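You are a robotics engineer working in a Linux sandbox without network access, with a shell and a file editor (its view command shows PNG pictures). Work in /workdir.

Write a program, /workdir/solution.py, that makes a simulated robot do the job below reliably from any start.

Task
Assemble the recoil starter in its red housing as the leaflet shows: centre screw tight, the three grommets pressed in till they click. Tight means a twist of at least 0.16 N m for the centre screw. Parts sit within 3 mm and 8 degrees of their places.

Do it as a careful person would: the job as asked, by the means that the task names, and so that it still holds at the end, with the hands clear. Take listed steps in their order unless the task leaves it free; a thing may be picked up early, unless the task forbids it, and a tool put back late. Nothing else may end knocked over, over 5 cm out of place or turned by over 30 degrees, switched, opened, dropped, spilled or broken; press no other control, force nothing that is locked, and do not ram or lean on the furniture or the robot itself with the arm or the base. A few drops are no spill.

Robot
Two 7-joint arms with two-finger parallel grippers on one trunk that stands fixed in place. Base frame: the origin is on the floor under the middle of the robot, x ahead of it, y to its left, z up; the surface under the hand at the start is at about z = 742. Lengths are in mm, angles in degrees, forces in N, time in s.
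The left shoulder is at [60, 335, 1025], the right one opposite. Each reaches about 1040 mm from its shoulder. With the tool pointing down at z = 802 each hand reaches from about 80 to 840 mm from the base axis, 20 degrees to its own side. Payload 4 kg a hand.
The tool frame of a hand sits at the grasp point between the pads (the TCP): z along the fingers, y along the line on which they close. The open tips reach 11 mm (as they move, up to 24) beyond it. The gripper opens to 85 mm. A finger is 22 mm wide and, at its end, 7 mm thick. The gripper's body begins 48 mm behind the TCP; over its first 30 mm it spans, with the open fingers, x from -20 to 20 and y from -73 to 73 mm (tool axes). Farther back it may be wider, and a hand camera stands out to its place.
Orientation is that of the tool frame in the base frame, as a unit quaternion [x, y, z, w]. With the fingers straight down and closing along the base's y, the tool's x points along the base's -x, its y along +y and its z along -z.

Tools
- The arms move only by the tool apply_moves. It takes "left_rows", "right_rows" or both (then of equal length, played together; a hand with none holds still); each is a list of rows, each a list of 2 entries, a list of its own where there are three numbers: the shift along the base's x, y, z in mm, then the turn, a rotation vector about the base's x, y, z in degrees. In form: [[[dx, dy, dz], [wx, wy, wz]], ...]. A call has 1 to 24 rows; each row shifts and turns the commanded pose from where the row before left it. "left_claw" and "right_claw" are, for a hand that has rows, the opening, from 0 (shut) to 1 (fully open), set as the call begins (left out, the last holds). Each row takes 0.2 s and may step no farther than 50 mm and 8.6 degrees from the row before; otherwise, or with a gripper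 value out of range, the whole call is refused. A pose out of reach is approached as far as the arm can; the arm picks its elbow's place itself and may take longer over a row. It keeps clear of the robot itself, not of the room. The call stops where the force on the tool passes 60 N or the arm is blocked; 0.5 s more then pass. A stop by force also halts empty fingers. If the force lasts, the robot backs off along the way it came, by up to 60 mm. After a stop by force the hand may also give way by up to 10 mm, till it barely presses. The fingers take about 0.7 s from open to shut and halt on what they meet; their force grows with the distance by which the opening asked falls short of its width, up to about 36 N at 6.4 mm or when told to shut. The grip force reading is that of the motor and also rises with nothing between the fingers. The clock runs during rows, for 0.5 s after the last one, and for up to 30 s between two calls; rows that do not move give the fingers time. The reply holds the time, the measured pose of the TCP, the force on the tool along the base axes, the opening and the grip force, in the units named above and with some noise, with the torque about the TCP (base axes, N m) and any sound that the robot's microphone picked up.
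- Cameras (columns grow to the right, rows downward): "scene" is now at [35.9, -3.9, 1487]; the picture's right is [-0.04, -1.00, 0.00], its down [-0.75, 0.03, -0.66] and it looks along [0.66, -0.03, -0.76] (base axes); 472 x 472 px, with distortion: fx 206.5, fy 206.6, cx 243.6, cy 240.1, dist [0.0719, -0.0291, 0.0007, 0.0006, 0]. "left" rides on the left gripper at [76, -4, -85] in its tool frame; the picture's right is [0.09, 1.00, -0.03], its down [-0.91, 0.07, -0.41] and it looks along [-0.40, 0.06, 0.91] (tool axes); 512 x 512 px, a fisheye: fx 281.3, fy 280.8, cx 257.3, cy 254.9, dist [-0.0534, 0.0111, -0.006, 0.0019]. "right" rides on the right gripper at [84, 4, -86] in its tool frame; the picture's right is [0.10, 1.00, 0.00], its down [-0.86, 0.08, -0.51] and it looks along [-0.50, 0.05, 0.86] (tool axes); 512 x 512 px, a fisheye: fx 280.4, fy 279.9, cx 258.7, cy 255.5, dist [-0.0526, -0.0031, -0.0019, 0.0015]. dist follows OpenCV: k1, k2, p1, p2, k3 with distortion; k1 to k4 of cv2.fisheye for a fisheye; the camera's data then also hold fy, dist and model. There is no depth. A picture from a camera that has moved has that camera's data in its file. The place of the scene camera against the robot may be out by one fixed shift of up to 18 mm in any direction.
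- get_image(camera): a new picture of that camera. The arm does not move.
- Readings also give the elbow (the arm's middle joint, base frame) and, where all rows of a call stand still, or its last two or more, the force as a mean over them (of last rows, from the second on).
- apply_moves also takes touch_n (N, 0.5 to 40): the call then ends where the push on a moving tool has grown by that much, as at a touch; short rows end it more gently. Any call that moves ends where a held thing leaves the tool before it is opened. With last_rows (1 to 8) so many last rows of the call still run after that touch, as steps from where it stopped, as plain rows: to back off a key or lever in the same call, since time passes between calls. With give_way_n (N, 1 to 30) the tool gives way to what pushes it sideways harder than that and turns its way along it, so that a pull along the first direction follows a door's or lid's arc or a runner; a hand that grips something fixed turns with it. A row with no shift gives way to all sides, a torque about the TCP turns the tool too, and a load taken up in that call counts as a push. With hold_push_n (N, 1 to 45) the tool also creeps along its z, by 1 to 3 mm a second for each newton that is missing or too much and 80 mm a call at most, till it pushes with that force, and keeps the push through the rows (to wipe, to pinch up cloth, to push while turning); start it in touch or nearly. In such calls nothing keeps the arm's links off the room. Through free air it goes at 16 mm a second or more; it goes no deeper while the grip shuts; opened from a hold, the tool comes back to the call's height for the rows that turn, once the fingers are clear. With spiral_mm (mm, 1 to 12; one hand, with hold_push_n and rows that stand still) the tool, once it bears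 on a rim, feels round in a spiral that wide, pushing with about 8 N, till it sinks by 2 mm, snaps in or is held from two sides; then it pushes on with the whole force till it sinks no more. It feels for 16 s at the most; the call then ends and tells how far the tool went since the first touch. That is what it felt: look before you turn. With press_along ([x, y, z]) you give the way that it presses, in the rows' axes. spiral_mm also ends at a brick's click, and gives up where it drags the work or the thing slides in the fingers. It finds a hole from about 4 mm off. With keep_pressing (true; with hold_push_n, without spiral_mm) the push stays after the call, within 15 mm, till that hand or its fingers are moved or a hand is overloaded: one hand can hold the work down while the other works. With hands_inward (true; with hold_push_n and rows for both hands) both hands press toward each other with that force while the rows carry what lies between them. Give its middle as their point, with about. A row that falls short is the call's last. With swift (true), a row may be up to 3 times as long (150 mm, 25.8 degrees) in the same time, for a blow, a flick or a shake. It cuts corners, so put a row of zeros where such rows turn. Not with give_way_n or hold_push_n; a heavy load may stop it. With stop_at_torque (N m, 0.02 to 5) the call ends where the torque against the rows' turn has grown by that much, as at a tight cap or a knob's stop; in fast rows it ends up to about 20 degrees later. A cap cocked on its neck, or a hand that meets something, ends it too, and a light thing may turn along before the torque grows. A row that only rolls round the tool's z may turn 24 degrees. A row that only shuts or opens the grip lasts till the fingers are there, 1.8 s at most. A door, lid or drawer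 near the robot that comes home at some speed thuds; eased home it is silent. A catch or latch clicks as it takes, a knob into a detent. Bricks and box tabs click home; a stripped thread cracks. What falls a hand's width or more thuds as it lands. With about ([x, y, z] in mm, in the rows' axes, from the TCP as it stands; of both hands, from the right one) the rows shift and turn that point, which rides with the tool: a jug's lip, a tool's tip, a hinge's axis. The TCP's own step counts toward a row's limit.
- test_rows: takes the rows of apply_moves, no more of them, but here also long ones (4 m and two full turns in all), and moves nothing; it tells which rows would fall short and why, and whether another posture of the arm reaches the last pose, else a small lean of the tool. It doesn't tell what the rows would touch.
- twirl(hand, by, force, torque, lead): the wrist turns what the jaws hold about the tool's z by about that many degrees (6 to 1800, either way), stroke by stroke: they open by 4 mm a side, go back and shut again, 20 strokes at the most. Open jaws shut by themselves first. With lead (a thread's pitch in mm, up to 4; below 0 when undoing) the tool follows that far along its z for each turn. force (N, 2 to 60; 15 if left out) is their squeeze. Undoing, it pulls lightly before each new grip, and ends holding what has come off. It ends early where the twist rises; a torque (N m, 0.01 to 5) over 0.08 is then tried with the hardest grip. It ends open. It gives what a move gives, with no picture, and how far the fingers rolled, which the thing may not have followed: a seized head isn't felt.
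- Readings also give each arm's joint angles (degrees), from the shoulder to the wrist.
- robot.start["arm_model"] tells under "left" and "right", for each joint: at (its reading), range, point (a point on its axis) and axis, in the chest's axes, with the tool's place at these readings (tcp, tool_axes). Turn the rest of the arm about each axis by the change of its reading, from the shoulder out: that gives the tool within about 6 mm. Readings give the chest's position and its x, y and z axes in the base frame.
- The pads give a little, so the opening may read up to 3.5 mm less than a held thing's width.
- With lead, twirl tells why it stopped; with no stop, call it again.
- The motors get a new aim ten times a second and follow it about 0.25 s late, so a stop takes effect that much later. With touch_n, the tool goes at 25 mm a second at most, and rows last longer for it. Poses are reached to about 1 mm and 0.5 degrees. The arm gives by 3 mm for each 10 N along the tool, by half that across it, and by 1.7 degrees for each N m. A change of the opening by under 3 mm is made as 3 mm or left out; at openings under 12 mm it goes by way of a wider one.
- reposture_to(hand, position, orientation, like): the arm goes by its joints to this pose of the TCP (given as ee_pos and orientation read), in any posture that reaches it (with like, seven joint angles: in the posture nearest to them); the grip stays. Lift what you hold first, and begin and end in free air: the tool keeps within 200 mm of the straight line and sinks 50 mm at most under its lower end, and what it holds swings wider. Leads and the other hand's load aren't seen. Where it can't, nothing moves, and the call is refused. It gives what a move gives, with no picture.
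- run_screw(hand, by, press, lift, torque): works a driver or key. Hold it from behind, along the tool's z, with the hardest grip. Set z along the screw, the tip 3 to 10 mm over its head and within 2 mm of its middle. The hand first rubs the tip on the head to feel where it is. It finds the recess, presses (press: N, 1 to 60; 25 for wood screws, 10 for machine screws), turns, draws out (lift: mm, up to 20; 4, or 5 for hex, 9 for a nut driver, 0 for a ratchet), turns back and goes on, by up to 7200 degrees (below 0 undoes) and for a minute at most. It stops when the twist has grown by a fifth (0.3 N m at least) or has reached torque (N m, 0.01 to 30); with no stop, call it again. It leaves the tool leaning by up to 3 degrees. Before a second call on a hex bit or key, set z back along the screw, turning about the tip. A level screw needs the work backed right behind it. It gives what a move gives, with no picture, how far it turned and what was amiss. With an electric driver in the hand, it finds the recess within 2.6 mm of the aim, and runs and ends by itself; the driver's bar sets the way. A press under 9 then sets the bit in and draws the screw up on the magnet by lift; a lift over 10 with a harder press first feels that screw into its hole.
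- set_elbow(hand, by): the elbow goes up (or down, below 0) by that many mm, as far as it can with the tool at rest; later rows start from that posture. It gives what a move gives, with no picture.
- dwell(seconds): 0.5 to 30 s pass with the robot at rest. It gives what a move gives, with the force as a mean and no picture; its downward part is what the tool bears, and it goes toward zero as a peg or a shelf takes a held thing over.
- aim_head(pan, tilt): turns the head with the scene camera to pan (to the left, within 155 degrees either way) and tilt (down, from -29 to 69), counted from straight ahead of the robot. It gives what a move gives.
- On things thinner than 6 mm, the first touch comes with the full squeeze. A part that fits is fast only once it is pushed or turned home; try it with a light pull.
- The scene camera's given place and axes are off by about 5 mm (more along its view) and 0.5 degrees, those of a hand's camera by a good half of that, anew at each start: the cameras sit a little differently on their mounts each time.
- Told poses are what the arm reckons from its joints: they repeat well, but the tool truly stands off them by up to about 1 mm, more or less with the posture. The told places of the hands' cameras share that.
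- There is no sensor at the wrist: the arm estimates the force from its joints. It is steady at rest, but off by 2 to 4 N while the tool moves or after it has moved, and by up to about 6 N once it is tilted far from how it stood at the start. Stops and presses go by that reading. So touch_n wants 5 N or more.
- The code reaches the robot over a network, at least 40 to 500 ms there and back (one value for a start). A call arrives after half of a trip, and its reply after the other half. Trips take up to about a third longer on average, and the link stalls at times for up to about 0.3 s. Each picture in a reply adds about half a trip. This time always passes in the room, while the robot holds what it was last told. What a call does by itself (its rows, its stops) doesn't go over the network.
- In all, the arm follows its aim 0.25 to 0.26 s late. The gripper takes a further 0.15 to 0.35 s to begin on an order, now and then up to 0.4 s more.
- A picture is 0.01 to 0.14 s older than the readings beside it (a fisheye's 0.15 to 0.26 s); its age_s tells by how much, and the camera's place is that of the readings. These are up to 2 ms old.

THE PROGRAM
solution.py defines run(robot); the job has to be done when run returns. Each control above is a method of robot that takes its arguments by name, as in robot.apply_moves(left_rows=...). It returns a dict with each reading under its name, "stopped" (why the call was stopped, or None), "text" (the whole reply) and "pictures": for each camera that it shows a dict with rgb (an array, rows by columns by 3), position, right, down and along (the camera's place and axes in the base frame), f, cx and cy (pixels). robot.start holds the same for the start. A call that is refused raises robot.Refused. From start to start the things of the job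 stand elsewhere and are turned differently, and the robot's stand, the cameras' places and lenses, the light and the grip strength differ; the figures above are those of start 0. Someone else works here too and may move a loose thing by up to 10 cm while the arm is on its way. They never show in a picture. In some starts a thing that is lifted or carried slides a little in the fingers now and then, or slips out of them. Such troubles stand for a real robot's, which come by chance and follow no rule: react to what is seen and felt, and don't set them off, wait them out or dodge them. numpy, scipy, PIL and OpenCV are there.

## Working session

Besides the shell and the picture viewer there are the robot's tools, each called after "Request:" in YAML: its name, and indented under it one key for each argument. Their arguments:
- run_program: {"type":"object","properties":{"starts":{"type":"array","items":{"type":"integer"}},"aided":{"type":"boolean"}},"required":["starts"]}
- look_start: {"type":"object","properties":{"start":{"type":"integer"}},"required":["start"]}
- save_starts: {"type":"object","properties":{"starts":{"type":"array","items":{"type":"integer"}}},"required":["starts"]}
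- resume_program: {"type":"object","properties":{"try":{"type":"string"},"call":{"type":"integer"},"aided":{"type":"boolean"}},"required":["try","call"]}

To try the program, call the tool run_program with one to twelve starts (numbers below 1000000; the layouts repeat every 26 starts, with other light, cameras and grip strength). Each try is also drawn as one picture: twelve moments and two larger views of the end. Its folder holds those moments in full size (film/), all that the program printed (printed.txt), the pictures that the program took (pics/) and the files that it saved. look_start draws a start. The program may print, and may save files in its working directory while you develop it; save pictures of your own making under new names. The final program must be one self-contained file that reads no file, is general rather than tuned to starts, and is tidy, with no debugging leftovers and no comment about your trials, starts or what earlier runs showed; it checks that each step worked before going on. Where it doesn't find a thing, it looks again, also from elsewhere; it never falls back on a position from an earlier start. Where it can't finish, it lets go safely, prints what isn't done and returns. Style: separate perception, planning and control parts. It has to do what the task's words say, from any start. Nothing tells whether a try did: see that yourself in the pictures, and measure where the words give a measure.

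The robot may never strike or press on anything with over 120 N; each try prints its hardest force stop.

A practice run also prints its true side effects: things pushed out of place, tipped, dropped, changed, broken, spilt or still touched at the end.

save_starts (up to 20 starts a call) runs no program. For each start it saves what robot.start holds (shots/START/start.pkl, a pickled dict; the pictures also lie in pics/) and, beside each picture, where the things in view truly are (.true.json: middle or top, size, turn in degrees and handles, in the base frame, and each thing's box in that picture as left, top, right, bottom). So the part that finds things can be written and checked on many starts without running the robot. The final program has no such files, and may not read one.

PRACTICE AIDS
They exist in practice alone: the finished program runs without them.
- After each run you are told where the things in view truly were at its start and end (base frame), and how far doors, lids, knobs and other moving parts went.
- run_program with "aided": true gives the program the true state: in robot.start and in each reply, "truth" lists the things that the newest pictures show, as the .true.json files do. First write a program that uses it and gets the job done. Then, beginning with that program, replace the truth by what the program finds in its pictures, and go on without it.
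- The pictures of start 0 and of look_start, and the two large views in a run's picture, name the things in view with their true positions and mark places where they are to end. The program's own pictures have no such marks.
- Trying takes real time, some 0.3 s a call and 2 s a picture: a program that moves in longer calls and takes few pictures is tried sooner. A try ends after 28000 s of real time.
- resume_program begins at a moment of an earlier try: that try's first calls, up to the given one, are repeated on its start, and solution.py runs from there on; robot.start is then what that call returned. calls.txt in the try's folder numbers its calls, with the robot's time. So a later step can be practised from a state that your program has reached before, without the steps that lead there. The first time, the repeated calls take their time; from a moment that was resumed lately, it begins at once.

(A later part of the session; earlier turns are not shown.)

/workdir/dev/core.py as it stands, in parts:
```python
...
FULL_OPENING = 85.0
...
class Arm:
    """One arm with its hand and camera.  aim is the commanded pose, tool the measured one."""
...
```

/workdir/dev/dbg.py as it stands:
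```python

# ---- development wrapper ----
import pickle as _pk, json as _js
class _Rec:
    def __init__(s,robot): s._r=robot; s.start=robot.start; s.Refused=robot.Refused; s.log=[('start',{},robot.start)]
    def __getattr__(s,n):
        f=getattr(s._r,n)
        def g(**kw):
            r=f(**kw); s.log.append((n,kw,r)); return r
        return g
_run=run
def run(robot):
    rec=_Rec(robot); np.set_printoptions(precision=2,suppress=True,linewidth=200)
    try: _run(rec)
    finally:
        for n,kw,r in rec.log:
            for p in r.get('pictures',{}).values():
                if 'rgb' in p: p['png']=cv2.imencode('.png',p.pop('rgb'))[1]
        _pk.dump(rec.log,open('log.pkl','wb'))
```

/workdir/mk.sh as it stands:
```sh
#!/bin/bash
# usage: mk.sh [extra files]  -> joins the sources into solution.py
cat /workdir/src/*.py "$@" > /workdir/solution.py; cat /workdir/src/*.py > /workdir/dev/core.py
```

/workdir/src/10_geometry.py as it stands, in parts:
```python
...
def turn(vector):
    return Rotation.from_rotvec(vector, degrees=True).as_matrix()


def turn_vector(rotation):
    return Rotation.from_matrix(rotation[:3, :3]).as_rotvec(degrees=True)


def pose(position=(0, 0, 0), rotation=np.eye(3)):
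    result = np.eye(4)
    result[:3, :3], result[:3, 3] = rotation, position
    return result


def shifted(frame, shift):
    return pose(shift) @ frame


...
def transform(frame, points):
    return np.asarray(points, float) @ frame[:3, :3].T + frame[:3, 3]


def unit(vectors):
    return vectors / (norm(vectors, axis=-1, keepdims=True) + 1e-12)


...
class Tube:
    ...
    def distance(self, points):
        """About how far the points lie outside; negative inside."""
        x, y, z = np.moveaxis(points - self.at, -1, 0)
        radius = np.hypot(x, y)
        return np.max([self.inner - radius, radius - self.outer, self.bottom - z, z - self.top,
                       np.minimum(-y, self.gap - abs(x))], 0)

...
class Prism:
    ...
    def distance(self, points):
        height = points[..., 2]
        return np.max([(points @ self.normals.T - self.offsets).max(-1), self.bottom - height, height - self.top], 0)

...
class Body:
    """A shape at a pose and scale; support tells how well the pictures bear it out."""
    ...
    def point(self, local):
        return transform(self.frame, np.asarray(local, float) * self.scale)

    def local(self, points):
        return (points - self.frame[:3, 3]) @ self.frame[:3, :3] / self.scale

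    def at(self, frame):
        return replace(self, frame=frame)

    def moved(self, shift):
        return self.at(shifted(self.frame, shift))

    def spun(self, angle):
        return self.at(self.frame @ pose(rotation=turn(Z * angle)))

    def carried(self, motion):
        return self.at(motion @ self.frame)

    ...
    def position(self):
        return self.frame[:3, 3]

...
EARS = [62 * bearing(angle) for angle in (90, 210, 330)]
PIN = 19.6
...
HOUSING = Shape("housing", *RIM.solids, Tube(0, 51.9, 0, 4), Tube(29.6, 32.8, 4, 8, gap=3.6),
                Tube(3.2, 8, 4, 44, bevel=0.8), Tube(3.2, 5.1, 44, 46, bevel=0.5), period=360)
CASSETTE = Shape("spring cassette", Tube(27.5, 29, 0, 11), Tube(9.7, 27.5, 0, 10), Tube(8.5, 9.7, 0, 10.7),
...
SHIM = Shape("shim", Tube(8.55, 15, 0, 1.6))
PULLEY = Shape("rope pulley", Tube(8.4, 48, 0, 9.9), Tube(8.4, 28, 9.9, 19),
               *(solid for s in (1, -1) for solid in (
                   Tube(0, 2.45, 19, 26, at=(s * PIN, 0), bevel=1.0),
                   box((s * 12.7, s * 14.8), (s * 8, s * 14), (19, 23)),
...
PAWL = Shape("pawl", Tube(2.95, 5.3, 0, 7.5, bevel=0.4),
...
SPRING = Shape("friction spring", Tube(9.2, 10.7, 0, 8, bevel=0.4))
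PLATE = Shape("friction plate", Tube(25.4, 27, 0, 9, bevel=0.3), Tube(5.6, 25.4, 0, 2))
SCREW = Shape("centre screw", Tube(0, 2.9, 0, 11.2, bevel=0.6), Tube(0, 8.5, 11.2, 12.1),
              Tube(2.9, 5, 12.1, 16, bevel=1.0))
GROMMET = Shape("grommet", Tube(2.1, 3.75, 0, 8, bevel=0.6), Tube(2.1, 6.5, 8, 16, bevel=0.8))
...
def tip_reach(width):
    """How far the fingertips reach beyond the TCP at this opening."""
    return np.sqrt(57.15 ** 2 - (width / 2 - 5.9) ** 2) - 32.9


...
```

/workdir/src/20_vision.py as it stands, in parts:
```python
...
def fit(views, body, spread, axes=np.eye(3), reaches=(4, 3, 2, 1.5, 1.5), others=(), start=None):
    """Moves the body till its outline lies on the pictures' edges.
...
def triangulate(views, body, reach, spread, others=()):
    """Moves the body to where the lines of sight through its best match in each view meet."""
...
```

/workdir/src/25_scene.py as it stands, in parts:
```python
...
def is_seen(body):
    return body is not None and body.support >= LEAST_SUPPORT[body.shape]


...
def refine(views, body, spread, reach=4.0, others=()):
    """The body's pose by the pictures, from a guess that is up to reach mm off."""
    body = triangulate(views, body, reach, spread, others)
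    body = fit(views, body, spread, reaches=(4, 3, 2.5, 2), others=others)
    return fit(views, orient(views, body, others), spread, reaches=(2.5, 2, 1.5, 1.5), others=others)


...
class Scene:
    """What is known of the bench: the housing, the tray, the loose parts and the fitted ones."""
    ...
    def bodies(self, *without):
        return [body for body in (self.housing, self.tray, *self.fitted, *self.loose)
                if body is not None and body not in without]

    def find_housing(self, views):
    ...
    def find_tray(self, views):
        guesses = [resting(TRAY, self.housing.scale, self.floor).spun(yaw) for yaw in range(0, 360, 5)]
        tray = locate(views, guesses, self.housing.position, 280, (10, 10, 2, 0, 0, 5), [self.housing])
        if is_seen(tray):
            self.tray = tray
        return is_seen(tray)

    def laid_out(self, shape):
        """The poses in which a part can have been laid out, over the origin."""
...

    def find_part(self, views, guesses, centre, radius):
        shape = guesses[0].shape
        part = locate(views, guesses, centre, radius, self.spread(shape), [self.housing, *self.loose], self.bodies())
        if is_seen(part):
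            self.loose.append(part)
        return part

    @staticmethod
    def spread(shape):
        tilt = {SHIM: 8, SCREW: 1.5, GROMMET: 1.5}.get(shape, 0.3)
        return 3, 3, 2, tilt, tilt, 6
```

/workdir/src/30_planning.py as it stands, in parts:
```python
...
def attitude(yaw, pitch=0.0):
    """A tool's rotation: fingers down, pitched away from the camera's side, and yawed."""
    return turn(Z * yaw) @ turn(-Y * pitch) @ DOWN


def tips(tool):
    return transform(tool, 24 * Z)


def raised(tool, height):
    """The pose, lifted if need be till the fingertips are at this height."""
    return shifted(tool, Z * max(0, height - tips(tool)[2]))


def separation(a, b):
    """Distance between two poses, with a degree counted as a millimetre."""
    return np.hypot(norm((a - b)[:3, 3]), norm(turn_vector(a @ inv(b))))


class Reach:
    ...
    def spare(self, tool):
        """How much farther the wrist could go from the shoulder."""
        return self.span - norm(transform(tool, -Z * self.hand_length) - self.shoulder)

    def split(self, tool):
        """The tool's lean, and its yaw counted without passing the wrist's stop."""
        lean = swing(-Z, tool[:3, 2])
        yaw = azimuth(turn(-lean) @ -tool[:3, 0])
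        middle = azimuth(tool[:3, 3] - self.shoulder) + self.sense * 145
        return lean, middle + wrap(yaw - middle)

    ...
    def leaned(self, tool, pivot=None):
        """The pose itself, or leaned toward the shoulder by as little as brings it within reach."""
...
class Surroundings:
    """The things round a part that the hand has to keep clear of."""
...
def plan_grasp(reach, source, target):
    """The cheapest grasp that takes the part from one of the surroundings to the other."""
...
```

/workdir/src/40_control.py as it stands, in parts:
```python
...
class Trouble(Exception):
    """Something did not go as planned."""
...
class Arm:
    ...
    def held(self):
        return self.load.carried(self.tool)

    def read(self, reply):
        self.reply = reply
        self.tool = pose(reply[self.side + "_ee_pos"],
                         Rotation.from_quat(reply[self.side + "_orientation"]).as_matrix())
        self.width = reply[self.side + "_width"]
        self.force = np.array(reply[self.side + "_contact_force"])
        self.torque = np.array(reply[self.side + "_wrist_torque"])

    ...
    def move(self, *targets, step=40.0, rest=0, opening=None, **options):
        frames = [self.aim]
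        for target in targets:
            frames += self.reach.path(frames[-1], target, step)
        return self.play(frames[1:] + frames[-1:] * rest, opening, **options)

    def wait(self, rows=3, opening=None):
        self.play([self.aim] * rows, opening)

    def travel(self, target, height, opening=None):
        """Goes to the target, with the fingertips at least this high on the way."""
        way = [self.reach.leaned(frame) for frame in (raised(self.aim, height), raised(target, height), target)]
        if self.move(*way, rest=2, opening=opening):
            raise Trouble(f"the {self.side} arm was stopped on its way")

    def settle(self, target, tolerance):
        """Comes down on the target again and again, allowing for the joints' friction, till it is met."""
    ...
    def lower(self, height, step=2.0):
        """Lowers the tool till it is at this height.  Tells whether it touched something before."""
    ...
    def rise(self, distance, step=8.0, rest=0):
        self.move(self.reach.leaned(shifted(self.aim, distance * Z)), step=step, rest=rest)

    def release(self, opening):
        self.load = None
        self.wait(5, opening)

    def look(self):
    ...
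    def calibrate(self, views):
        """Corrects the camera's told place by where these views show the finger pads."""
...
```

```bash
cd /workdir && cat >> src/25_scene.py <<'E'
E
python - <<'E'
p='/workdir/src/25_scene.py'; s=open(p).read()
s=s.replace('''    @staticmethod
    def spread(shape):''','''    def follow_part(self, views, part):
        """Updates a loose part and the tray by close views.  Gives None if the part has gone."""
        if self.tray and self.tray.shape.distance(self.tray.local(part.middle)) < 40:
            tray = refine(views, self.tray, (2, 2, 2, 0.3, 0.3, 1), 3, self.loose)
            self.tray = tray if is_seen(tray) else self.tray
        self.loose.remove(part)
        part = refine(views, part, self.spread(part.shape), 6, self.bodies())
        print('  part', part.shape.name, part.position, round(part.tilt, 1), round(part.yaw, 1), round(part.support, 2))
        if not is_seen(part):
            return None
        self.loose.append(part)
        return part

    def follow_housing(self, views):
        level = self.housing.at(pose(self.housing.position, turn(Z * self.housing.yaw)))
        housing = triangulate(views, level, 5, (5, 5, 2), self.fitted)
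        fitted = [part.carried(housing.frame) for part in self.seated]
        housing = fit(views, housing, (3, 3, 2, 0.2, 0.2, 4), reaches=(5, 4, 3, 2, 1.5, 1.5), others=fitted)
        print('  housing', housing.position - self.housing.position, round(housing.yaw - self.housing.yaw, 1), round(housing.support, 2))
        if is_seen(housing):
            self.housing = housing
        return is_seen(housing)

    def follow_pulley(self, views):
        index = [part.shape for part in self.seated].index(PULLEY)
        fitted = self.fitted
        pulley = fit(views, fitted.pop(index), (0.5, 0.5, 0.3, 0.1, 0.1, 4), others=[self.housing, *fitted])
        self.seated[index] = pulley.carried(inv(self.housing.frame))
        print('  pulley', self.seated[index].position, round(self.seated[index].yaw, 1), round(pulley.support, 2))

    def seat(self, step):
        """The part of this step as it is to sit."""
        base = next(body for body in (self.housing, *self.fitted) if body.shape is step.base)
        return Body(step.shape, pose(base.point(step.place), base.frame[:3, :3]), base.scale).spun(step.yaw)

    @staticmethod
    def spread(shape):''')
open(p,'w').write(s)
p='/workdir/src/30_planning.py'; s=open(p).read()
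s+='''def second_viewpoint(reach, near):
    """A reachable pose from which the camera sees the spot under the near pose from another side."""
    ahead = unit(-near[:3, 0] * (1, 1, 0))
    side = np.cross(Z, ahead)
    options = [shifted(near, a * ahead + b * side) for a, b in ((70, 0), (50, 40), (50, -40), (0, 60), (0, -60))]
    return max(options, key=lambda tool: min(0, reach.spare(tool)))


def placing_pose(reach, load, seat, planned, lead):
    """The tool pose, near the planned one, that has the held part in line with its seat."""
    spins = np.arange(0, 360, load.shape.period or 1)
    tool = min((seat.spun(spin).frame @ inv(load.frame) for spin in spins), key=lambda t: separation(t, planned))
    return shifted(reach.leaned(shifted(tool, lead * Z), seat.position + lead * Z), -lead * Z)


@dataclass(frozen=True, eq=False)
class Step:
    """A step of the leaflet.

    The part goes to a place on its base.  It begins to engage lead mm above that place,
    and the fingers may let go of it from slack mm above it.
    """
    shape: Shape
    base: Shape
    place: np.ndarray
    lead: float
    slack: float = 0.0
    yaw: float = 0.0


STEPS = [Step(CASSETTE, HOUSING, 4 * Z, 40),
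         Step(SHIM, HOUSING, 15 * Z, 29, slack=12),
         Step(PULLEY, HOUSING, 16.6 * Z, 27.4),
         Step(PAWL, PULLEY, 19 * Z + PIN * X, 7),
         Step(PAWL, PULLEY, 19 * Z - PIN * X, 7, yaw=180),
         Step(SPRING, HOUSING, 35.6 * Z, 8.4, slack=1),
         Step(PLATE, HOUSING, 44 * Z, 2),
         Step(SCREW, HOUSING, 34.8 * Z, 11.2, slack=7),
         *(Step(GROMMET, HOUSING, ear + 20 * Z, 8, slack=4) for ear in EARS)]


'''
open(p,'w').write(s)
E
cat > src/50_task.py <<'E'
# =============================================================================
# Control: the job
# =============================================================================

SURVEY = ((600, 300), (700, 200), (620, 60))


class Job:
    def __init__(self, robot):
        self.arms = [Arm(robot, "left"), Arm(robot, "right")]
        self.arm = None
        self.scene = Scene()

    @property
    def clear_height(self):
        return self.scene.floor + 82

    def park(self, arm):
        arm.travel(pose((420, 380 * arm.reach.sense, 1000), attitude(0)), self.clear_height + 40, FULL_OPENING)

    def use(self, arm):
        if arm is not self.arm:
            self.park(next(other for other in self.arms if other is not arm))
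            self.arm = arm
        return arm

    def look_down(self, point, height, opening=FULL_OPENING):
        """A view with the camera about over the point and the hand this high above the bench."""
        target = pose((point[0] + 50, point[1], self.scene.floor + height), attitude(0))
        self.arm.travel(target, self.clear_height + 20, opening)
        return self.arm.look()

    def study(self, near, opening=None):
        """Two close views of the spot under a pose, ending at that pose."""
        arm, high = self.arm, raised(near, self.clear_height)
        arm.travel(second_viewpoint(arm.reach, high), self.clear_height, opening)
        first = arm.look()
        arm.travel(near, self.clear_height)
        return [first, arm.look()]

    def survey(self):
        scene, views = self.scene, []
        for arm, spots in zip(self.arms, (((550, 300), (650, 200), (570, 80)), ((570, 0), (670, -100), (570, -180)))):
            self.use(arm)
            views += [self.look_down(spot, 173, opening) for spot, opening in zip(spots, (55, 70, 85))]
            arm.calibrate(views[-3:])
        if not scene.find_housing(views) or not scene.find_tray(views[3:]):
            raise Trouble("no housing")
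        for shape in (PULLEY, CASSETTE, PLATE):
            scene.find_part(views[:3], scene.laid_out(shape), (600, 200), 330)
        views = [self.look_down(scene.tray.point(along * Y), 115) for along in (-60, 0, 60)]
        for shape in (GROMMET, GROMMET, GROMMET, PAWL, PAWL, SHIM, SPRING, SCREW):
            scene.find_part(views, scene.laid_out(shape), scene.tray.position, 130)

    def plan(self, arm, part, step):
        scene = self.scene
        others = scene.bodies(part)
        return plan_grasp(arm.reach, Surroundings(part, others, scene.floor),
                          Surroundings(scene.seat(step).moved(step.slack * Z), others, scene.floor))

    def pick(self, step):
        scene = self.scene
        parts = [part for part in scene.loose if part.shape is step.shape]
        if not parts:
            raise Trouble(f"the {step.shape.name} was not found")
        options = [(arm, part, self.plan(arm, part, step)) for arm in self.arms for part in parts]
        arm, part, grasp = min(options, key=lambda o: o[2].cost - o[0].reach.sense * o[1].position[1] / 100)
        self.use(arm)
        part = scene.follow_part(self.study(shifted(grasp.pick, 25 * Z), grasp.opening + 25), part)
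        if part is None:
            raise Trouble(f"the {step.shape.name} is no longer where it was")
        grasp = self.plan(arm, part, step)
        print('  grasp', arm.side, round(grasp.cost, 1), *arm.reach.split(grasp.pick), *arm.reach.split(grasp.place),
              part.local(transform(grasp.pick, Z * tip_reach(grasp.width))), grasp.opening - grasp.width)
        pick = arm.reach.leaned(grasp.pick)
        arm.travel(shifted(pick, 21 * Z), scene.floor + 45, grasp.opening)
        arm.settle(shifted(pick, 14 * Z), 0.5)
        touched = arm.lower(pick[2, 3])
        print('  down', touched, tips(arm.tool) - tips(pick), arm.force)
        arm.wait(6, 0)
        view = arm.look()
        print('  width', arm.width - grasp.width, arm.force)
        if not -3.5 < arm.width - grasp.width < 1.5:
            raise Trouble(f"the fingers missed the {step.shape.name}")
        load = part.carried(inv(view.tool))
        arm.load = load.moved(-Y * (inv(view.tool) @ pose(tips(pick)))[1, 3])
        self.check_load([view])
        arm.rise(20, step=4)
        return grasp

    def check_load(self, views):
        arm, view = self.arm, views[-1]
        view.held = []
        part = fit([view], arm.load.carried(view.tool), (1, 0.5, 0.3, 0.5, 2, 3), view.tool[:3, :3])
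        load = part.carried(inv(view.tool))
        print('  load', load.middle - arm.load.middle, turn_vector(load.frame @ inv(arm.load.frame)), round(load.support, 2), arm.width)
        arm.load = load
        for view in views:
            view.held = [load.carried(view.tool)]

    def insert(self, step, grasp):
        arm, scene, lead = self.arm, self.scene, step.lead * self.scene.housing.scale
        for _ in range(3):
            place = placing_pose(arm.reach, arm.load, scene.seat(step), grasp.place, lead)
            views = self.study(shifted(place, (lead + 10) * Z))
            self.check_load(views)
            if not scene.follow_housing(views):
                raise Trouble("the housing has moved")
            if step.base is PULLEY:
                scene.follow_pulley(views)
            place = placing_pose(arm.reach, arm.load, scene.seat(step), grasp.place, lead)
            miss = arm.settle(shifted(place, (lead + 2.5) * Z), 0.3)
            touched = arm.lower(place[2, 3] - 3, step=1.5)
            print('  insert', miss, touched, tips(arm.tool) - tips(place), arm.force, 'call', len(arm.robot.log) - 1)
            arm.look()
            if arm.tool[2, 3] - place[2, 3] < step.slack + 1.5:
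                return
            arm.rise(10)
        raise Trouble(f"the {step.shape.name} does not go in")

    def inspect(self, step):
        arm, scene = self.arm, self.scene
        arm.rise(30, rest=2)
        views = [arm.look()]
        arm.travel(second_viewpoint(arm.reach, raised(arm.aim, self.clear_height)), self.clear_height, FULL_OPENING)
        views.append(arm.look())
        scene.follow_housing(views)
        seat = scene.seat(step)
        part = refine(views, seat, (2, 2, 4, 2, 2, 5), 5, scene.bodies())
        print('  inspect', seat.local(part.position), turn_vector(inv(seat.frame) @ part.frame), round(part.support, 2))
        scene.seated.append(seat.carried(inv(scene.housing.frame)))


E
cat > dev/exp4.py <<'E'
def extra(r): return [l for l in r['text'].split('\n') if not l.startswith(('left','right','time','chest','head'))]
def run(robot):
    job=Job(robot); job.survey(); print([(b.shape.name[-5:],round(b.support,2)) for b in job.scene.loose])
    for step in STEPS[:7]+STEPS[8:]+STEPS[7:8]:
        print('==',step.shape.name,len(robot.log)-1)
        try:
            g=job.pick(step); job.insert(step,g); arm=job.arm
            if step.shape is SCREW: break
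            if step.shape is GROMMET:
                for f in (10,18,26):
                    arm.move(shifted(arm.aim,-10*Z),step=1,touch_n=f); print('  press',f,arm.held.position-job.scene.seat(step).position,arm.force,extra(arm.reply))
                arm.look()
            arm.release(g.opening); job.inspect(step)
        except Trouble as e:
            print('TROUBLE',e); job.arm.release(job.arm.width+8); job.arm.rise(40,rest=2); job.arm.look()
            if step.shape is PULLEY: break
E
sed -i "s/np.set_printoptions(precision=2,suppress=True,linewidth=200)/np.set_printoptions(precision=1,suppress=True,linewidth=200,legacy='1.25')/" dev/dbg.py
./mk.sh dev/exp4.py dev/dbg.py; python -c "import solution"
```

```text
(no output)
```

Request:
run_program:
  starts: [53]
  aided: true

```text
start 53: the program ran to its end; ended at 686 s after 368 calls; force stops 0; side effects: rs screw is still touched; picture: runs/010_start53/film.png
truly, at the start (base frame, mm): red starter housing middle [540.0, 53.0, 762.0], turned -114.0 degrees; spring cassette middle [534.0, 364.0, 745.0], turned -40.0 degrees; starter shim middle [590.0, -65.0, 756.0], turned -86.0 degrees; white rope pulley middle [619.0, 250.0, 752.0], turned -99.0 degrees; black pawl middle [681.0, -50.0, 753.0], turned 9.0 degrees; black pawl middle [638.0, -84.0, 753.0], turned -15.0 degrees; friction spring middle [609.0, -111.0, 753.0], turned -121.0 degrees; gold friction plate middle [489.0, 195.0, 744.0], turned -75.0 degrees; centre screw middle [676.0, -101.0, 757.0], turned -84.0 degrees; rubber grommet middle [523.0, -65.0, 758.0], turned -87.0 degrees; rubber grommet middle [509.0, -123.0, 757.0], turned -107.0 degrees; rubber grommet middle [542.0, -141.0, 757.0], turned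 -82.0 degrees; new filter middle [492.0, 475.0, 764.0], turned -56.0 degrees; scrap tray middle [657.0, 447.0, 755.0], turned -80.0 degrees; cross screwdriver middle [726.0, 45.0, 754.0], turned -74.0 degrees; orange ring nut middle [619.0, -321.0, 750.0], turned -37.0 degrees
truly, at the end (base frame, mm): red starter housing middle [541.0, 49.0, 762.0], turned -109.0 degrees; white rope pulley middle [534.0, 51.0, 768.0], turned 71.0 degrees; black pawl middle [681.0, -50.0, 753.0], turned 9.0 degrees; gold friction plate middle [534.0, 50.0, 786.0], turned -45.0 degrees; centre screw middle [534.0, 51.0, 787.0], turned -7.0 degrees; rubber grommet middle [523.0, -65.0, 758.0], turned -87.0 degrees; rubber grommet middle [591.0, 31.0, 768.0], turned -118.0 degrees; rubber grommet middle [519.0, 110.0, 771.0], turned -105.0 degrees; cross screwdriver middle [726.0, 45.0, 754.0], turned -74.0 degrees; new filter middle [492.0, 475.0, 764.0], turned -56.0 degrees; recoil starter leaflet middle [888.0, 105.0, 882.0], turned -85.0 degrees; scrap tray middle [657.0, 447.0, 755.0], turned -80.0 degrees; orange ring nut middle [619.0, -321.0, 750.0], turned -37.0 degrees; grey hose tail middle [724.0, -323.0, 762.0], turned -121.0 degrees
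] 0.5 52.0
  housing [-0.4 -0.7 -0. ] 0.3 0.82
  insert [ 0.  -0.3 -0.4] True [-0.4 -0.3  0.6] [-1.1  0.  -0.8] call 234
  housing [-0.   0.  -0.1] -0.0 0.77
  inspect [-0.1  0.5  0.2] [ 0.3  1.4 -0.1] 0.77
== grommet 240
  part grommet [ 509.8 -123.   749.8] 2.7 -0.9 0.69
  grasp right 1.6 [ 1.1 -9.6  0. ] 9.13074983583165 [-0.5 -7.   0. ] -3.4258170848278553 [-0. -0. 10.] 9.0
  down False [ 0.3 -0.3 -0.6] [-0.5 -0.7 -1. ]
  width -0.9529368840689134 [-0.5 -0.7 -0.9]
  load [0.5 0.5 0.1] [ 0.  -0.7 -0.2] 0.33 11.6
  load [ 0.1 -0.   0. ] [ 0.1 -0.1 -0.2] 0.34 11.6
  housing [0.6 0.5 0.7] -0.4 0.73
  insert [ 0.  -0.4  0.3] True [ 0.4 -0.1  1.3] [-1.2 -1.6  0.1] call 267
  press 10 [ 1.4 -0.1  1.3] [-1.2 -0.7  0.3] ["stopped in row 11 (right hand): the force on the tool changed by as much as was asked; the commanded pose now lies on the row's line, as far along as the tool got"]
  press 18 [3.3 0.3 0.4] [-2.  -3.4 12.9] []
  press 26 [ 6.8 -0.1 -1.5] [-0.2 -5.2 22.6] []
  housing [ 1.6 -4.1 -0.5] 1.0 0.54
  inspect [-3.4 -0.1  1.3] [1.3 0.8 0.1] 0.64
== grommet 277
  part grommet [ 542.2 -140.8  750.7] 3.2 0.2 0.73
  grasp right 1.1 [-0.5  7.   0. ] 30.34778397642738 [ 0.3  7.1 -0. ] -2.8393519408149643 [ 0. -0. 10.] 9.0
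  down False [ 0.  -0.2  0. ] [-1.  -0.6  1. ]
  width -0.9529368840689134 [-0.9 -0.7  1.1]
  load [0.2 0.2 0.1] [ 0.  -0.9  0.1] 0.37 11.6
  load [-0.1 -0.1  0. ] [-0.   0.1 -0. ] 0.4 11.6
  housing [-0.1 -0.4 -0.4] -0.3 0.57
  insert [ 0.1 -0.1 -0.2] True [0.6 0.3 9.2] [-0.9 -0.7  0.2] call 305
  load [-0.   0.1  0. ] [ 0.  -0.3  0.2] 0.44 11.2
  housing [-0.2  0.4  0.2] 0.3 0.56
  insert [ 0.2 -0.1  0.4] True [0.9 0.4 9. ] [-2.2 -0.8  0.2] call 318
  load [0.1 0.1 0. ] [ 0.  -0.5  0.1] 0.43 11.2
  housing [ 0.3 -0.1 -0.1] -0.1 0.55
  insert [-0.1  0.2  0.1] True [0.3 0.5 9. ] [-1.5 -0.7  0.9] call 333
TROUBLE the grommet does not go in
== grommet 338
  part grommet [ 541.9 -141.   750.4] 3.2 -1.3 0.04
TROUBLE the grommet is no longer where it was
== centre screw 345
  part centre screw [ 676.9 -102.1  749.9] 2.8 -0.3 0.78
  grasp right 8.1 [-2.7 -0.6  0. ] -80.34769832474552 [-0.2 -0.3  0. ] -2.9843092364058634 [ 0.  -0.  12.9] 9.000000000000002
  down False [ 0.4 -0.5  0.1] [-0.9 -1.   0.9]
  width 0.34389470456237525 [-1.  -1.   1.1]
  load [-0.3  0.1 -0. ] [0.  0.1 0. ] 0.39 10.0
  load [0.2 0.2 0. ] [-0.   0.3 -0. ] 0.33 10.0
  housing [-0.  -0.1  0.2] -0.3 0.49
  insert [0.  0.2 0.1] True [-0.6  0.1  6.4] [-1.7 -0.4  0.9] call 367
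```

```bash
cd /workdir; cat mk.sh; wc -l src/*.py dev/*.py; cat src/10_geometry.py
```

```text
#!/bin/bash
# usage: mk.sh [extra files]  -> joins the sources into solution.py
cat /workdir/src/*.py "$@" > /workdir/solution.py; cat /workdir/src/*.py > /workdir/dev/core.py
   348 src/10_geometry.py
   291 src/20_vision.py
   170 src/25_scene.py
   207 src/30_planning.py
   127 src/40_control.py
   133 src/50_task.py
    24 dev/base.py
  1276 dev/core.py
    11 dev/crop.py
    19 dev/dbg.py
    83 dev/efit.py
    25 dev/exp1.py
    80 dev/exp2.py
    23 dev/exp3.py
    16 dev/exp4.py
     8 dev/fromtruth.py
    43 dev/geo.py
    23 dev/m1.py
    14 dev/m2.py
    14 dev/m3.py
    24 dev/m4.py
    38 dev/m5.py
    30 dev/m6.py
    12 dev/m7.py
     7 dev/m8.py
    31 dev/m9.py
    14 dev/mont.py
    57 dev/off.py
    17 dev/t2.py
    12 dev/truth.py
     8 dev/v1.py
    10 dev/v2.py
    10 dev/v3.py
    12 dev/v4.py
    22 dev/v5.py
    16 dev/v6.py
    13 dev/v7.py
    17 dev/v8.py
    13 dev/v9.py
  3298 total
"""Assemble the recoil starter in its red housing.

Lengths are in mm, angles in degrees and forces in N.  A pose is a 4 x 4 matrix
that takes a thing's own frame to the robot's base frame.
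"""
from dataclasses import dataclass, replace
from functools import cached_property, lru_cache
from itertools import product

import cv2
import numpy as np
from numpy.lib.stride_tricks import sliding_window_view
from numpy.linalg import inv, norm
from scipy.spatial.transform import Rotation

# =============================================================================
# Geometry
# =============================================================================

X, Y, Z = np.eye(3)


def turn(vector):
    return Rotation.from_rotvec(vector, degrees=True).as_matrix()


def turn_vector(rotation):
    return Rotation.from_matrix(rotation[:3, :3]).as_rotvec(degrees=True)


def pose(position=(0, 0, 0), rotation=np.eye(3)):
    result = np.eye(4)
    result[:3, :3], result[:3, 3] = rotation, position
    return result


def shifted(frame, shift):
    return pose(shift) @ frame


def turned(frame, vector, pivot):
    """The frame turned by a rotation vector about a point."""
    return pose(pivot, turn(vector)) @ shifted(frame, -np.asarray(pivot))


def transform(frame, points):
    return np.asarray(points, float) @ frame[:3, :3].T + frame[:3, 3]


def unit(vectors):
    return vectors / (norm(vectors, axis=-1, keepdims=True) + 1e-12)


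def bearing(angle):
    angle = np.radians(angle)
    return np.stack([np.cos(angle), np.sin(angle), np.zeros_like(angle)], -1)


def azimuth(vector):
    return np.degrees(np.arctan2(vector[1], vector[0]))


def wrap(angle, period=360):
    return (angle + period / 2) % period - period / 2


def angle_between(a, b):
    return np.degrees(np.arctan2(norm(np.cross(a, b)), np.dot(a, b)))


def swing(a, b):
    """The shortest turn, as a vector, that takes direction a to direction b."""
    return unit(np.cross(a, b)) * angle_between(a, b)


class Tube:
    """An upright cylinder or ring; a gap cuts the ring open on its -y side."""

    def __init__(self, inner, outer, bottom, top, at=(0, 0), bevel=0.0, gap=0.0):
        self.inner, self.outer, self.bottom, self.top = inner, outer, bottom, top
        self.at, self.bevel, self.gap = np.array([at[0], at[1], 0.0]), bevel, gap

    def distance(self, points):
        """About how far the points lie outside; negative inside."""
        x, y, z = np.moveaxis(points - self.at, -1, 0)
        radius = np.hypot(x, y)
        return np.max([self.inner - radius, radius - self.outer, self.bottom - z, z - self.top,
                       np.minimum(-y, self.gap - abs(x))], 0)

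    def blocks(self, points, rays):
        near, far = slab(points, rays, self.bottom, self.top)
        start, along = (points - self.at)[:, :2], rays[:, :2]
        closest = np.clip(-(start * along).sum(1) / ((along ** 2).sum(1) + 1e-12), near, far)
        least, first, last = (norm(start + t[:, None] * along, axis=1) for t in (closest, near, far))
        return (near < far) & (least < self.outer - 0.05) & (np.maximum(first, last) > self.inner + 0.05)

    def edges(self):
        """Yields points, tangents, the normals of the two faces that meet, and the bevel."""
        for radius, side, bevel in ((self.outer, 1, self.bevel), (self.inner, -1, 0)):
            if radius > 0:
                count = int(np.clip(radius * 5, 16, 96))
                angles = (np.arange(count) + 0.5) * 360 / count
                for height, up in ((self.top, 1), (self.bottom, -1)):
                    yield (self.at + radius * bearing(angles) + height * Z, bearing(angles + 90),
                           side * bearing(angles), up * Z, bevel)

    def flanks(self, eye):
        """The two lines that bound the cylinder as seen from the eye."""
        distance = norm((eye - self.at)[:2])
        heights = np.arange(self.bottom + 1.5, self.top - 1, 1.2)
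        if distance < self.outer + 0.25 * abs(eye[2] - self.top):
            return np.zeros((0, 3))
        spread = np.degrees(np.arccos(self.outer / distance)) * np.array([1, -1])
        feet = self.at + self.outer * bearing(azimuth(eye - self.at) + spread)
        return (feet[:, None] + heights[:, None] * Z).reshape(-1, 3)


class Prism:
    """An upright convex prism, with its corners counter-clockwise."""

    def __init__(self, corners, bottom, top, bevel=0.0):
        self.corners = np.array([(x, y, 0.0) for x, y in corners])
        self.bottom, self.top, self.bevel = bottom, top, bevel
        self.sides = np.roll(self.corners, -1, 0) - self.corners
        self.normals = unit(np.cross(self.sides, Z))
        self.offsets = (self.normals * self.corners).sum(1)

    def distance(self, points):
        height = points[..., 2]
        return np.max([(points @ self.normals.T - self.offsets).max(-1), self.bottom - height, height - self.top], 0)

    def blocks(self, points, rays):
        near, far = slab(points, rays, self.bottom, self.top)
        rate = rays @ self.normals.T + 1e-12
        crossing = (self.offsets - 0.05 - points @ self.normals.T) / rate
        return (np.maximum(near, np.where(rate < 0, crossing, -np.inf).max(1))
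                < np.minimum(far, np.where(rate > 0, crossing, np.inf).min(1)))

    def edges(self):
        for corner, side, normal in zip(self.corners, self.sides, self.normals):
            count = int(np.clip(norm(side) / 1.1, 1, 48))
            steps = (np.arange(count)[:, None] + 1) / (count + 1)
            for height, up in ((self.top, 1), (self.bottom, -1)):
                yield corner + steps * side + height * Z, np.tile(unit(side), (count, 1)), normal, up * Z, self.bevel

    def flanks(self, eye):
        """The upright edges between a face that looks at the eye and one that does not."""
        facing = self.normals @ eye > self.offsets + 0.2 * abs(eye[2] - self.top)
        feet = self.corners[facing != np.roll(facing, 1)]
        return (feet[:, None] + np.arange(self.bottom + 1.5, self.top - 1, 1.5)[:, None] * Z).reshape(-1, 3)


def slab(points, rays, bottom, top):
    """The stretch of each ray that lies between two heights."""
    crossing = (np.array([[bottom + 0.05], [top - 0.05]]) - points[:, 2]) / (rays[:, 2] + 1e-12)
    return np.maximum(crossing.min(0), 0), crossing.max(0)


def box(x, y, z, bevel=0.0):
    (x0, x1), (y0, y1) = sorted(x), sorted(y)
    return Prism([(x0, y0), (x1, y0), (x1, y1), (x0, y1)], *z, bevel)


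class Shape:
    """A union of solids, with sample points on the edges that the union keeps.

    period is the turn about its axis after which it looks the same; 0 if it is round.
    """

    def __init__(self, name, *solids, period=0):
        self.name, self.solids, self.period = name, solids, period
        self.height = max(solid.top for solid in solids)

    @cached_property
    def edges(self):
        """Rows of the sharp edge's point, the point on its bevel, and the tangent."""
        rows = []
        for solid in self.solids:
            for points, tangents, out, up, bevel in solid.edges():
                filled = sum(self.distance(points + 0.15 * (a * out + b * up)) < 0
                             for a, b in product((1, -1), (1, -1)))
                drawn = points - (filled == 1)[:, None] * bevel / 2 * (out + up)
                rows.append(np.stack([points, drawn, tangents], 1)[filled % 2 == 1])
        return np.concatenate(rows)

    @cached_property
    def filling(self):
        """Sample points inside the shape."""
        corners = self.edges[:, 0]
        points = np.random.default_rng(0).uniform(corners.min(0), corners.max(0), (2000, 3))
        return points[self.distance(points) < -0.5][:80]

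    @cached_property
    def radius(self):
        return norm(self.edges[:, 0, :2], axis=1).max()

    def distance(self, points):
        return np.min([solid.distance(points) for solid in self.solids], 0)

    def hides(self, points, eye):
        rays = unit(eye - points)
        return np.any([solid.blocks(points, rays) for solid in self.solids], 0)

    def outline(self, eye):
        """Points and tangents of the edges that can be seen from the eye."""
        flanks = np.concatenate([solid.flanks(eye) for solid in self.solids])
        rows = np.concatenate([self.edges, np.stack([flanks, flanks, np.tile(Z, (len(flanks), 1))], 1)])
        rows = rows[~self.hides(rows[:, 0], eye)]
        return rows[:, 1], rows[:, 2]


@lru_cache(maxsize=256)
def seen_outline(shape, eye):
    return shape.outline(np.array(eye))


@dataclass(frozen=True, eq=False)
class Body:
    """A shape at a pose and scale; support tells how well the pictures bear it out."""
    shape: Shape
    frame: np.ndarray
    scale: float = 1.0
    support: float = 0.0

    def point(self, local):
        return transform(self.frame, np.asarray(local, float) * self.scale)

    def local(self, points):
        return (points - self.frame[:3, 3]) @ self.frame[:3, :3] / self.scale

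    def at(self, frame):
        return replace(self, frame=frame)

    def moved(self, shift):
        return self.at(shifted(self.frame, shift))

    def spun(self, angle):
        return self.at(self.frame @ pose(rotation=turn(Z * angle)))

    def carried(self, motion):
        return self.at(motion @ self.frame)

    def outline(self, eye):
        return seen_outline(self.shape, tuple(np.round(self.local(eye))))

    def apart(self, other):
        """About how far this body's points lie from those of the other."""
        spin = wrap(azimuth((inv(other.frame) @ self.frame)[:3, 0]), self.shape.period) if self.shape.period else 0
        angle = np.hypot(spin, angle_between(self.axis, other.axis))
        return np.hypot(norm(self.middle - other.middle), np.radians(angle) * self.shape.radius / 2)

    @property
    def position(self):
        return self.frame[:3, 3]

    @property
    def axis(self):
        return self.frame[:3, 2]

    @property
    def middle(self):
        return self.point(Z * self.shape.height / 2)

    @property
    def yaw(self):
        return azimuth(self.frame[:3, 0])

    @property
    def tilt(self):
        return angle_between(self.axis, Z)

    @property
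    def cloud(self):
        return self.point(self.shape.edges[:, 0])


# The parts at their nominal size.  The whole kit shares one scale, which is measured.
EARS = [62 * bearing(angle) for angle in (90, 210, 330)]
PIN = 19.6
RIM = Shape("housing", Tube(51.9, 55, 0, 28), *(Tube(4.4, 7.75, 20, 28, at=ear) for ear in EARS), period=120)
HOUSING = Shape("housing", *RIM.solids, Tube(0, 51.9, 0, 4), Tube(29.6, 32.8, 4, 8, gap=3.6),
                Tube(3.2, 8, 4, 44, bevel=0.8), Tube(3.2, 5.1, 44, 46, bevel=0.5), period=360)
CASSETTE = Shape("spring cassette", Tube(27.5, 29, 0, 11), Tube(9.7, 27.5, 0, 10), Tube(8.5, 9.7, 0, 10.7),
                 box((-2.8, 2.8), (-34.9, -28.5), (0, 11)), period=360)
SHIM = Shape("shim", Tube(8.55, 15, 0, 1.6))
PULLEY = Shape("rope pulley", Tube(8.4, 48, 0, 9.9), Tube(8.4, 28, 9.9, 19),
               *(solid for s in (1, -1) for solid in (
                   Tube(0, 2.45, 19, 26, at=(s * PIN, 0), bevel=1.0),
                   box((s * 12.7, s * 14.8), (s * 8, s * 14), (19, 23)),
                   box((s * 24.3, s * 26.4), (s * 6.5, s * 10.9), (19, 23)))), period=180)
PAWL = Shape("pawl", Tube(2.95, 5.3, 0, 7.5, bevel=0.4),
             Prism([(-3.5, 3), (3.5, 3), (3.5, 18.1), (-3.5, 14.3)], 0, 7.5, bevel=0.3), period=360)
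SPRING = Shape("friction spring", Tube(9.2, 10.7, 0, 8, bevel=0.4))
PLATE = Shape("friction plate", Tube(25.4, 27, 0, 9, bevel=0.3), Tube(5.6, 25.4, 0, 2))
SCREW = Shape("centre screw", Tube(0, 2.9, 0, 11.2, bevel=0.6), Tube(0, 8.5, 11.2, 12.1),
              Tube(2.9, 5, 12.1, 16, bevel=1.0))
GROMMET = Shape("grommet", Tube(2.1, 3.75, 0, 8, bevel=0.6), Tube(2.1, 6.5, 8, 16, bevel=0.8))
TRAY = Shape("tray", box((-59, 59), (-109, 109), (0, 10)), box((-53, 53), (-80.5, -58.5), (10, 19)),
             box((24, 46), (69, 91), (10, 26)), box((-49, -10), (2.4, 8.2), (10, 18)), period=360)


CORNERS = np.array(list(product((1, -1), repeat=3)))
CAMERA_BOX = ([(80, 0, -100)], [(24, 24, 24)])


def tip_reach(width):
    """How far the fingertips reach beyond the TCP at this opening."""
    return np.sqrt(57.15 ** 2 - (width / 2 - 5.9) ** 2) - 32.9


def hand_boxes(width):
    """Centres and half sizes, in the tool frame, of boxes that hold the hand's +y half."""
    inner, tip = width / 2, tip_reach(width)
    spans = np.array([[(-11, 11), (inner, inner + 7.5), (tip - 37.5, tip)],
                      [(-8, 8), (inner + 6, inner + 13.5), (tip - 40, tip - 9)],
                      [(-20, 20), (inner + 1, inner + 33), (tip - 70, tip - 37)],
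                      [(-38, 38), (-1, 64), (-80, -46)]])
    return spans.mean(2), (spans[..., 1] - spans[..., 0]) / 2


@lru_cache(maxsize=None)
def hand_shape(width):
    centres, halves = hand_boxes(width)
    return Shape("hand", *(box(*zip(centre * (1, side, 1) - half, centre * (1, side, 1) + half))
                           for centre, half in zip(centres, halves + 0.5) for side in (1, -1)))


class Pads:
    """The edges of the finger pads that a hand's own camera sees, in the tool frame."""
    name, height = "pads", 0.0

    def __init__(self, width):
        inner, tip = width / 2, tip_reach(width)
        lines = [((-11, inner, tip - 32), (-11, inner, tip - 5), 14),
                 ((-7, inner, tip), (7, inner, tip), 10),
                 ((11, inner + 1, tip - 3.3), (11, inner + 6, tip - 3.3), 6),
                 ((11, inner + 1.5, tip - 35), (11, inner + 1.5, tip - 5), 14),
                 ((11, inner + 6.5, tip - 35), (11, inner + 6.5, tip - 5), 14),
                 ((11, inner + 2.5, tip - 37.5), (11, inner + 5.5, tip - 37.5), 6)]
        points = np.concatenate([np.linspace(a, b, n) for a, b, n in lines])
        tangents = np.concatenate([np.tile(unit(np.subtract(b, a)), (n, 1)) for a, b, n in lines])
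        self.points = np.concatenate([points, points * (1, -1, 1)])
        self.tangents = np.concatenate([tangents, tangents])

    def outline(self, eye):
        return self.points, self.tangents
```

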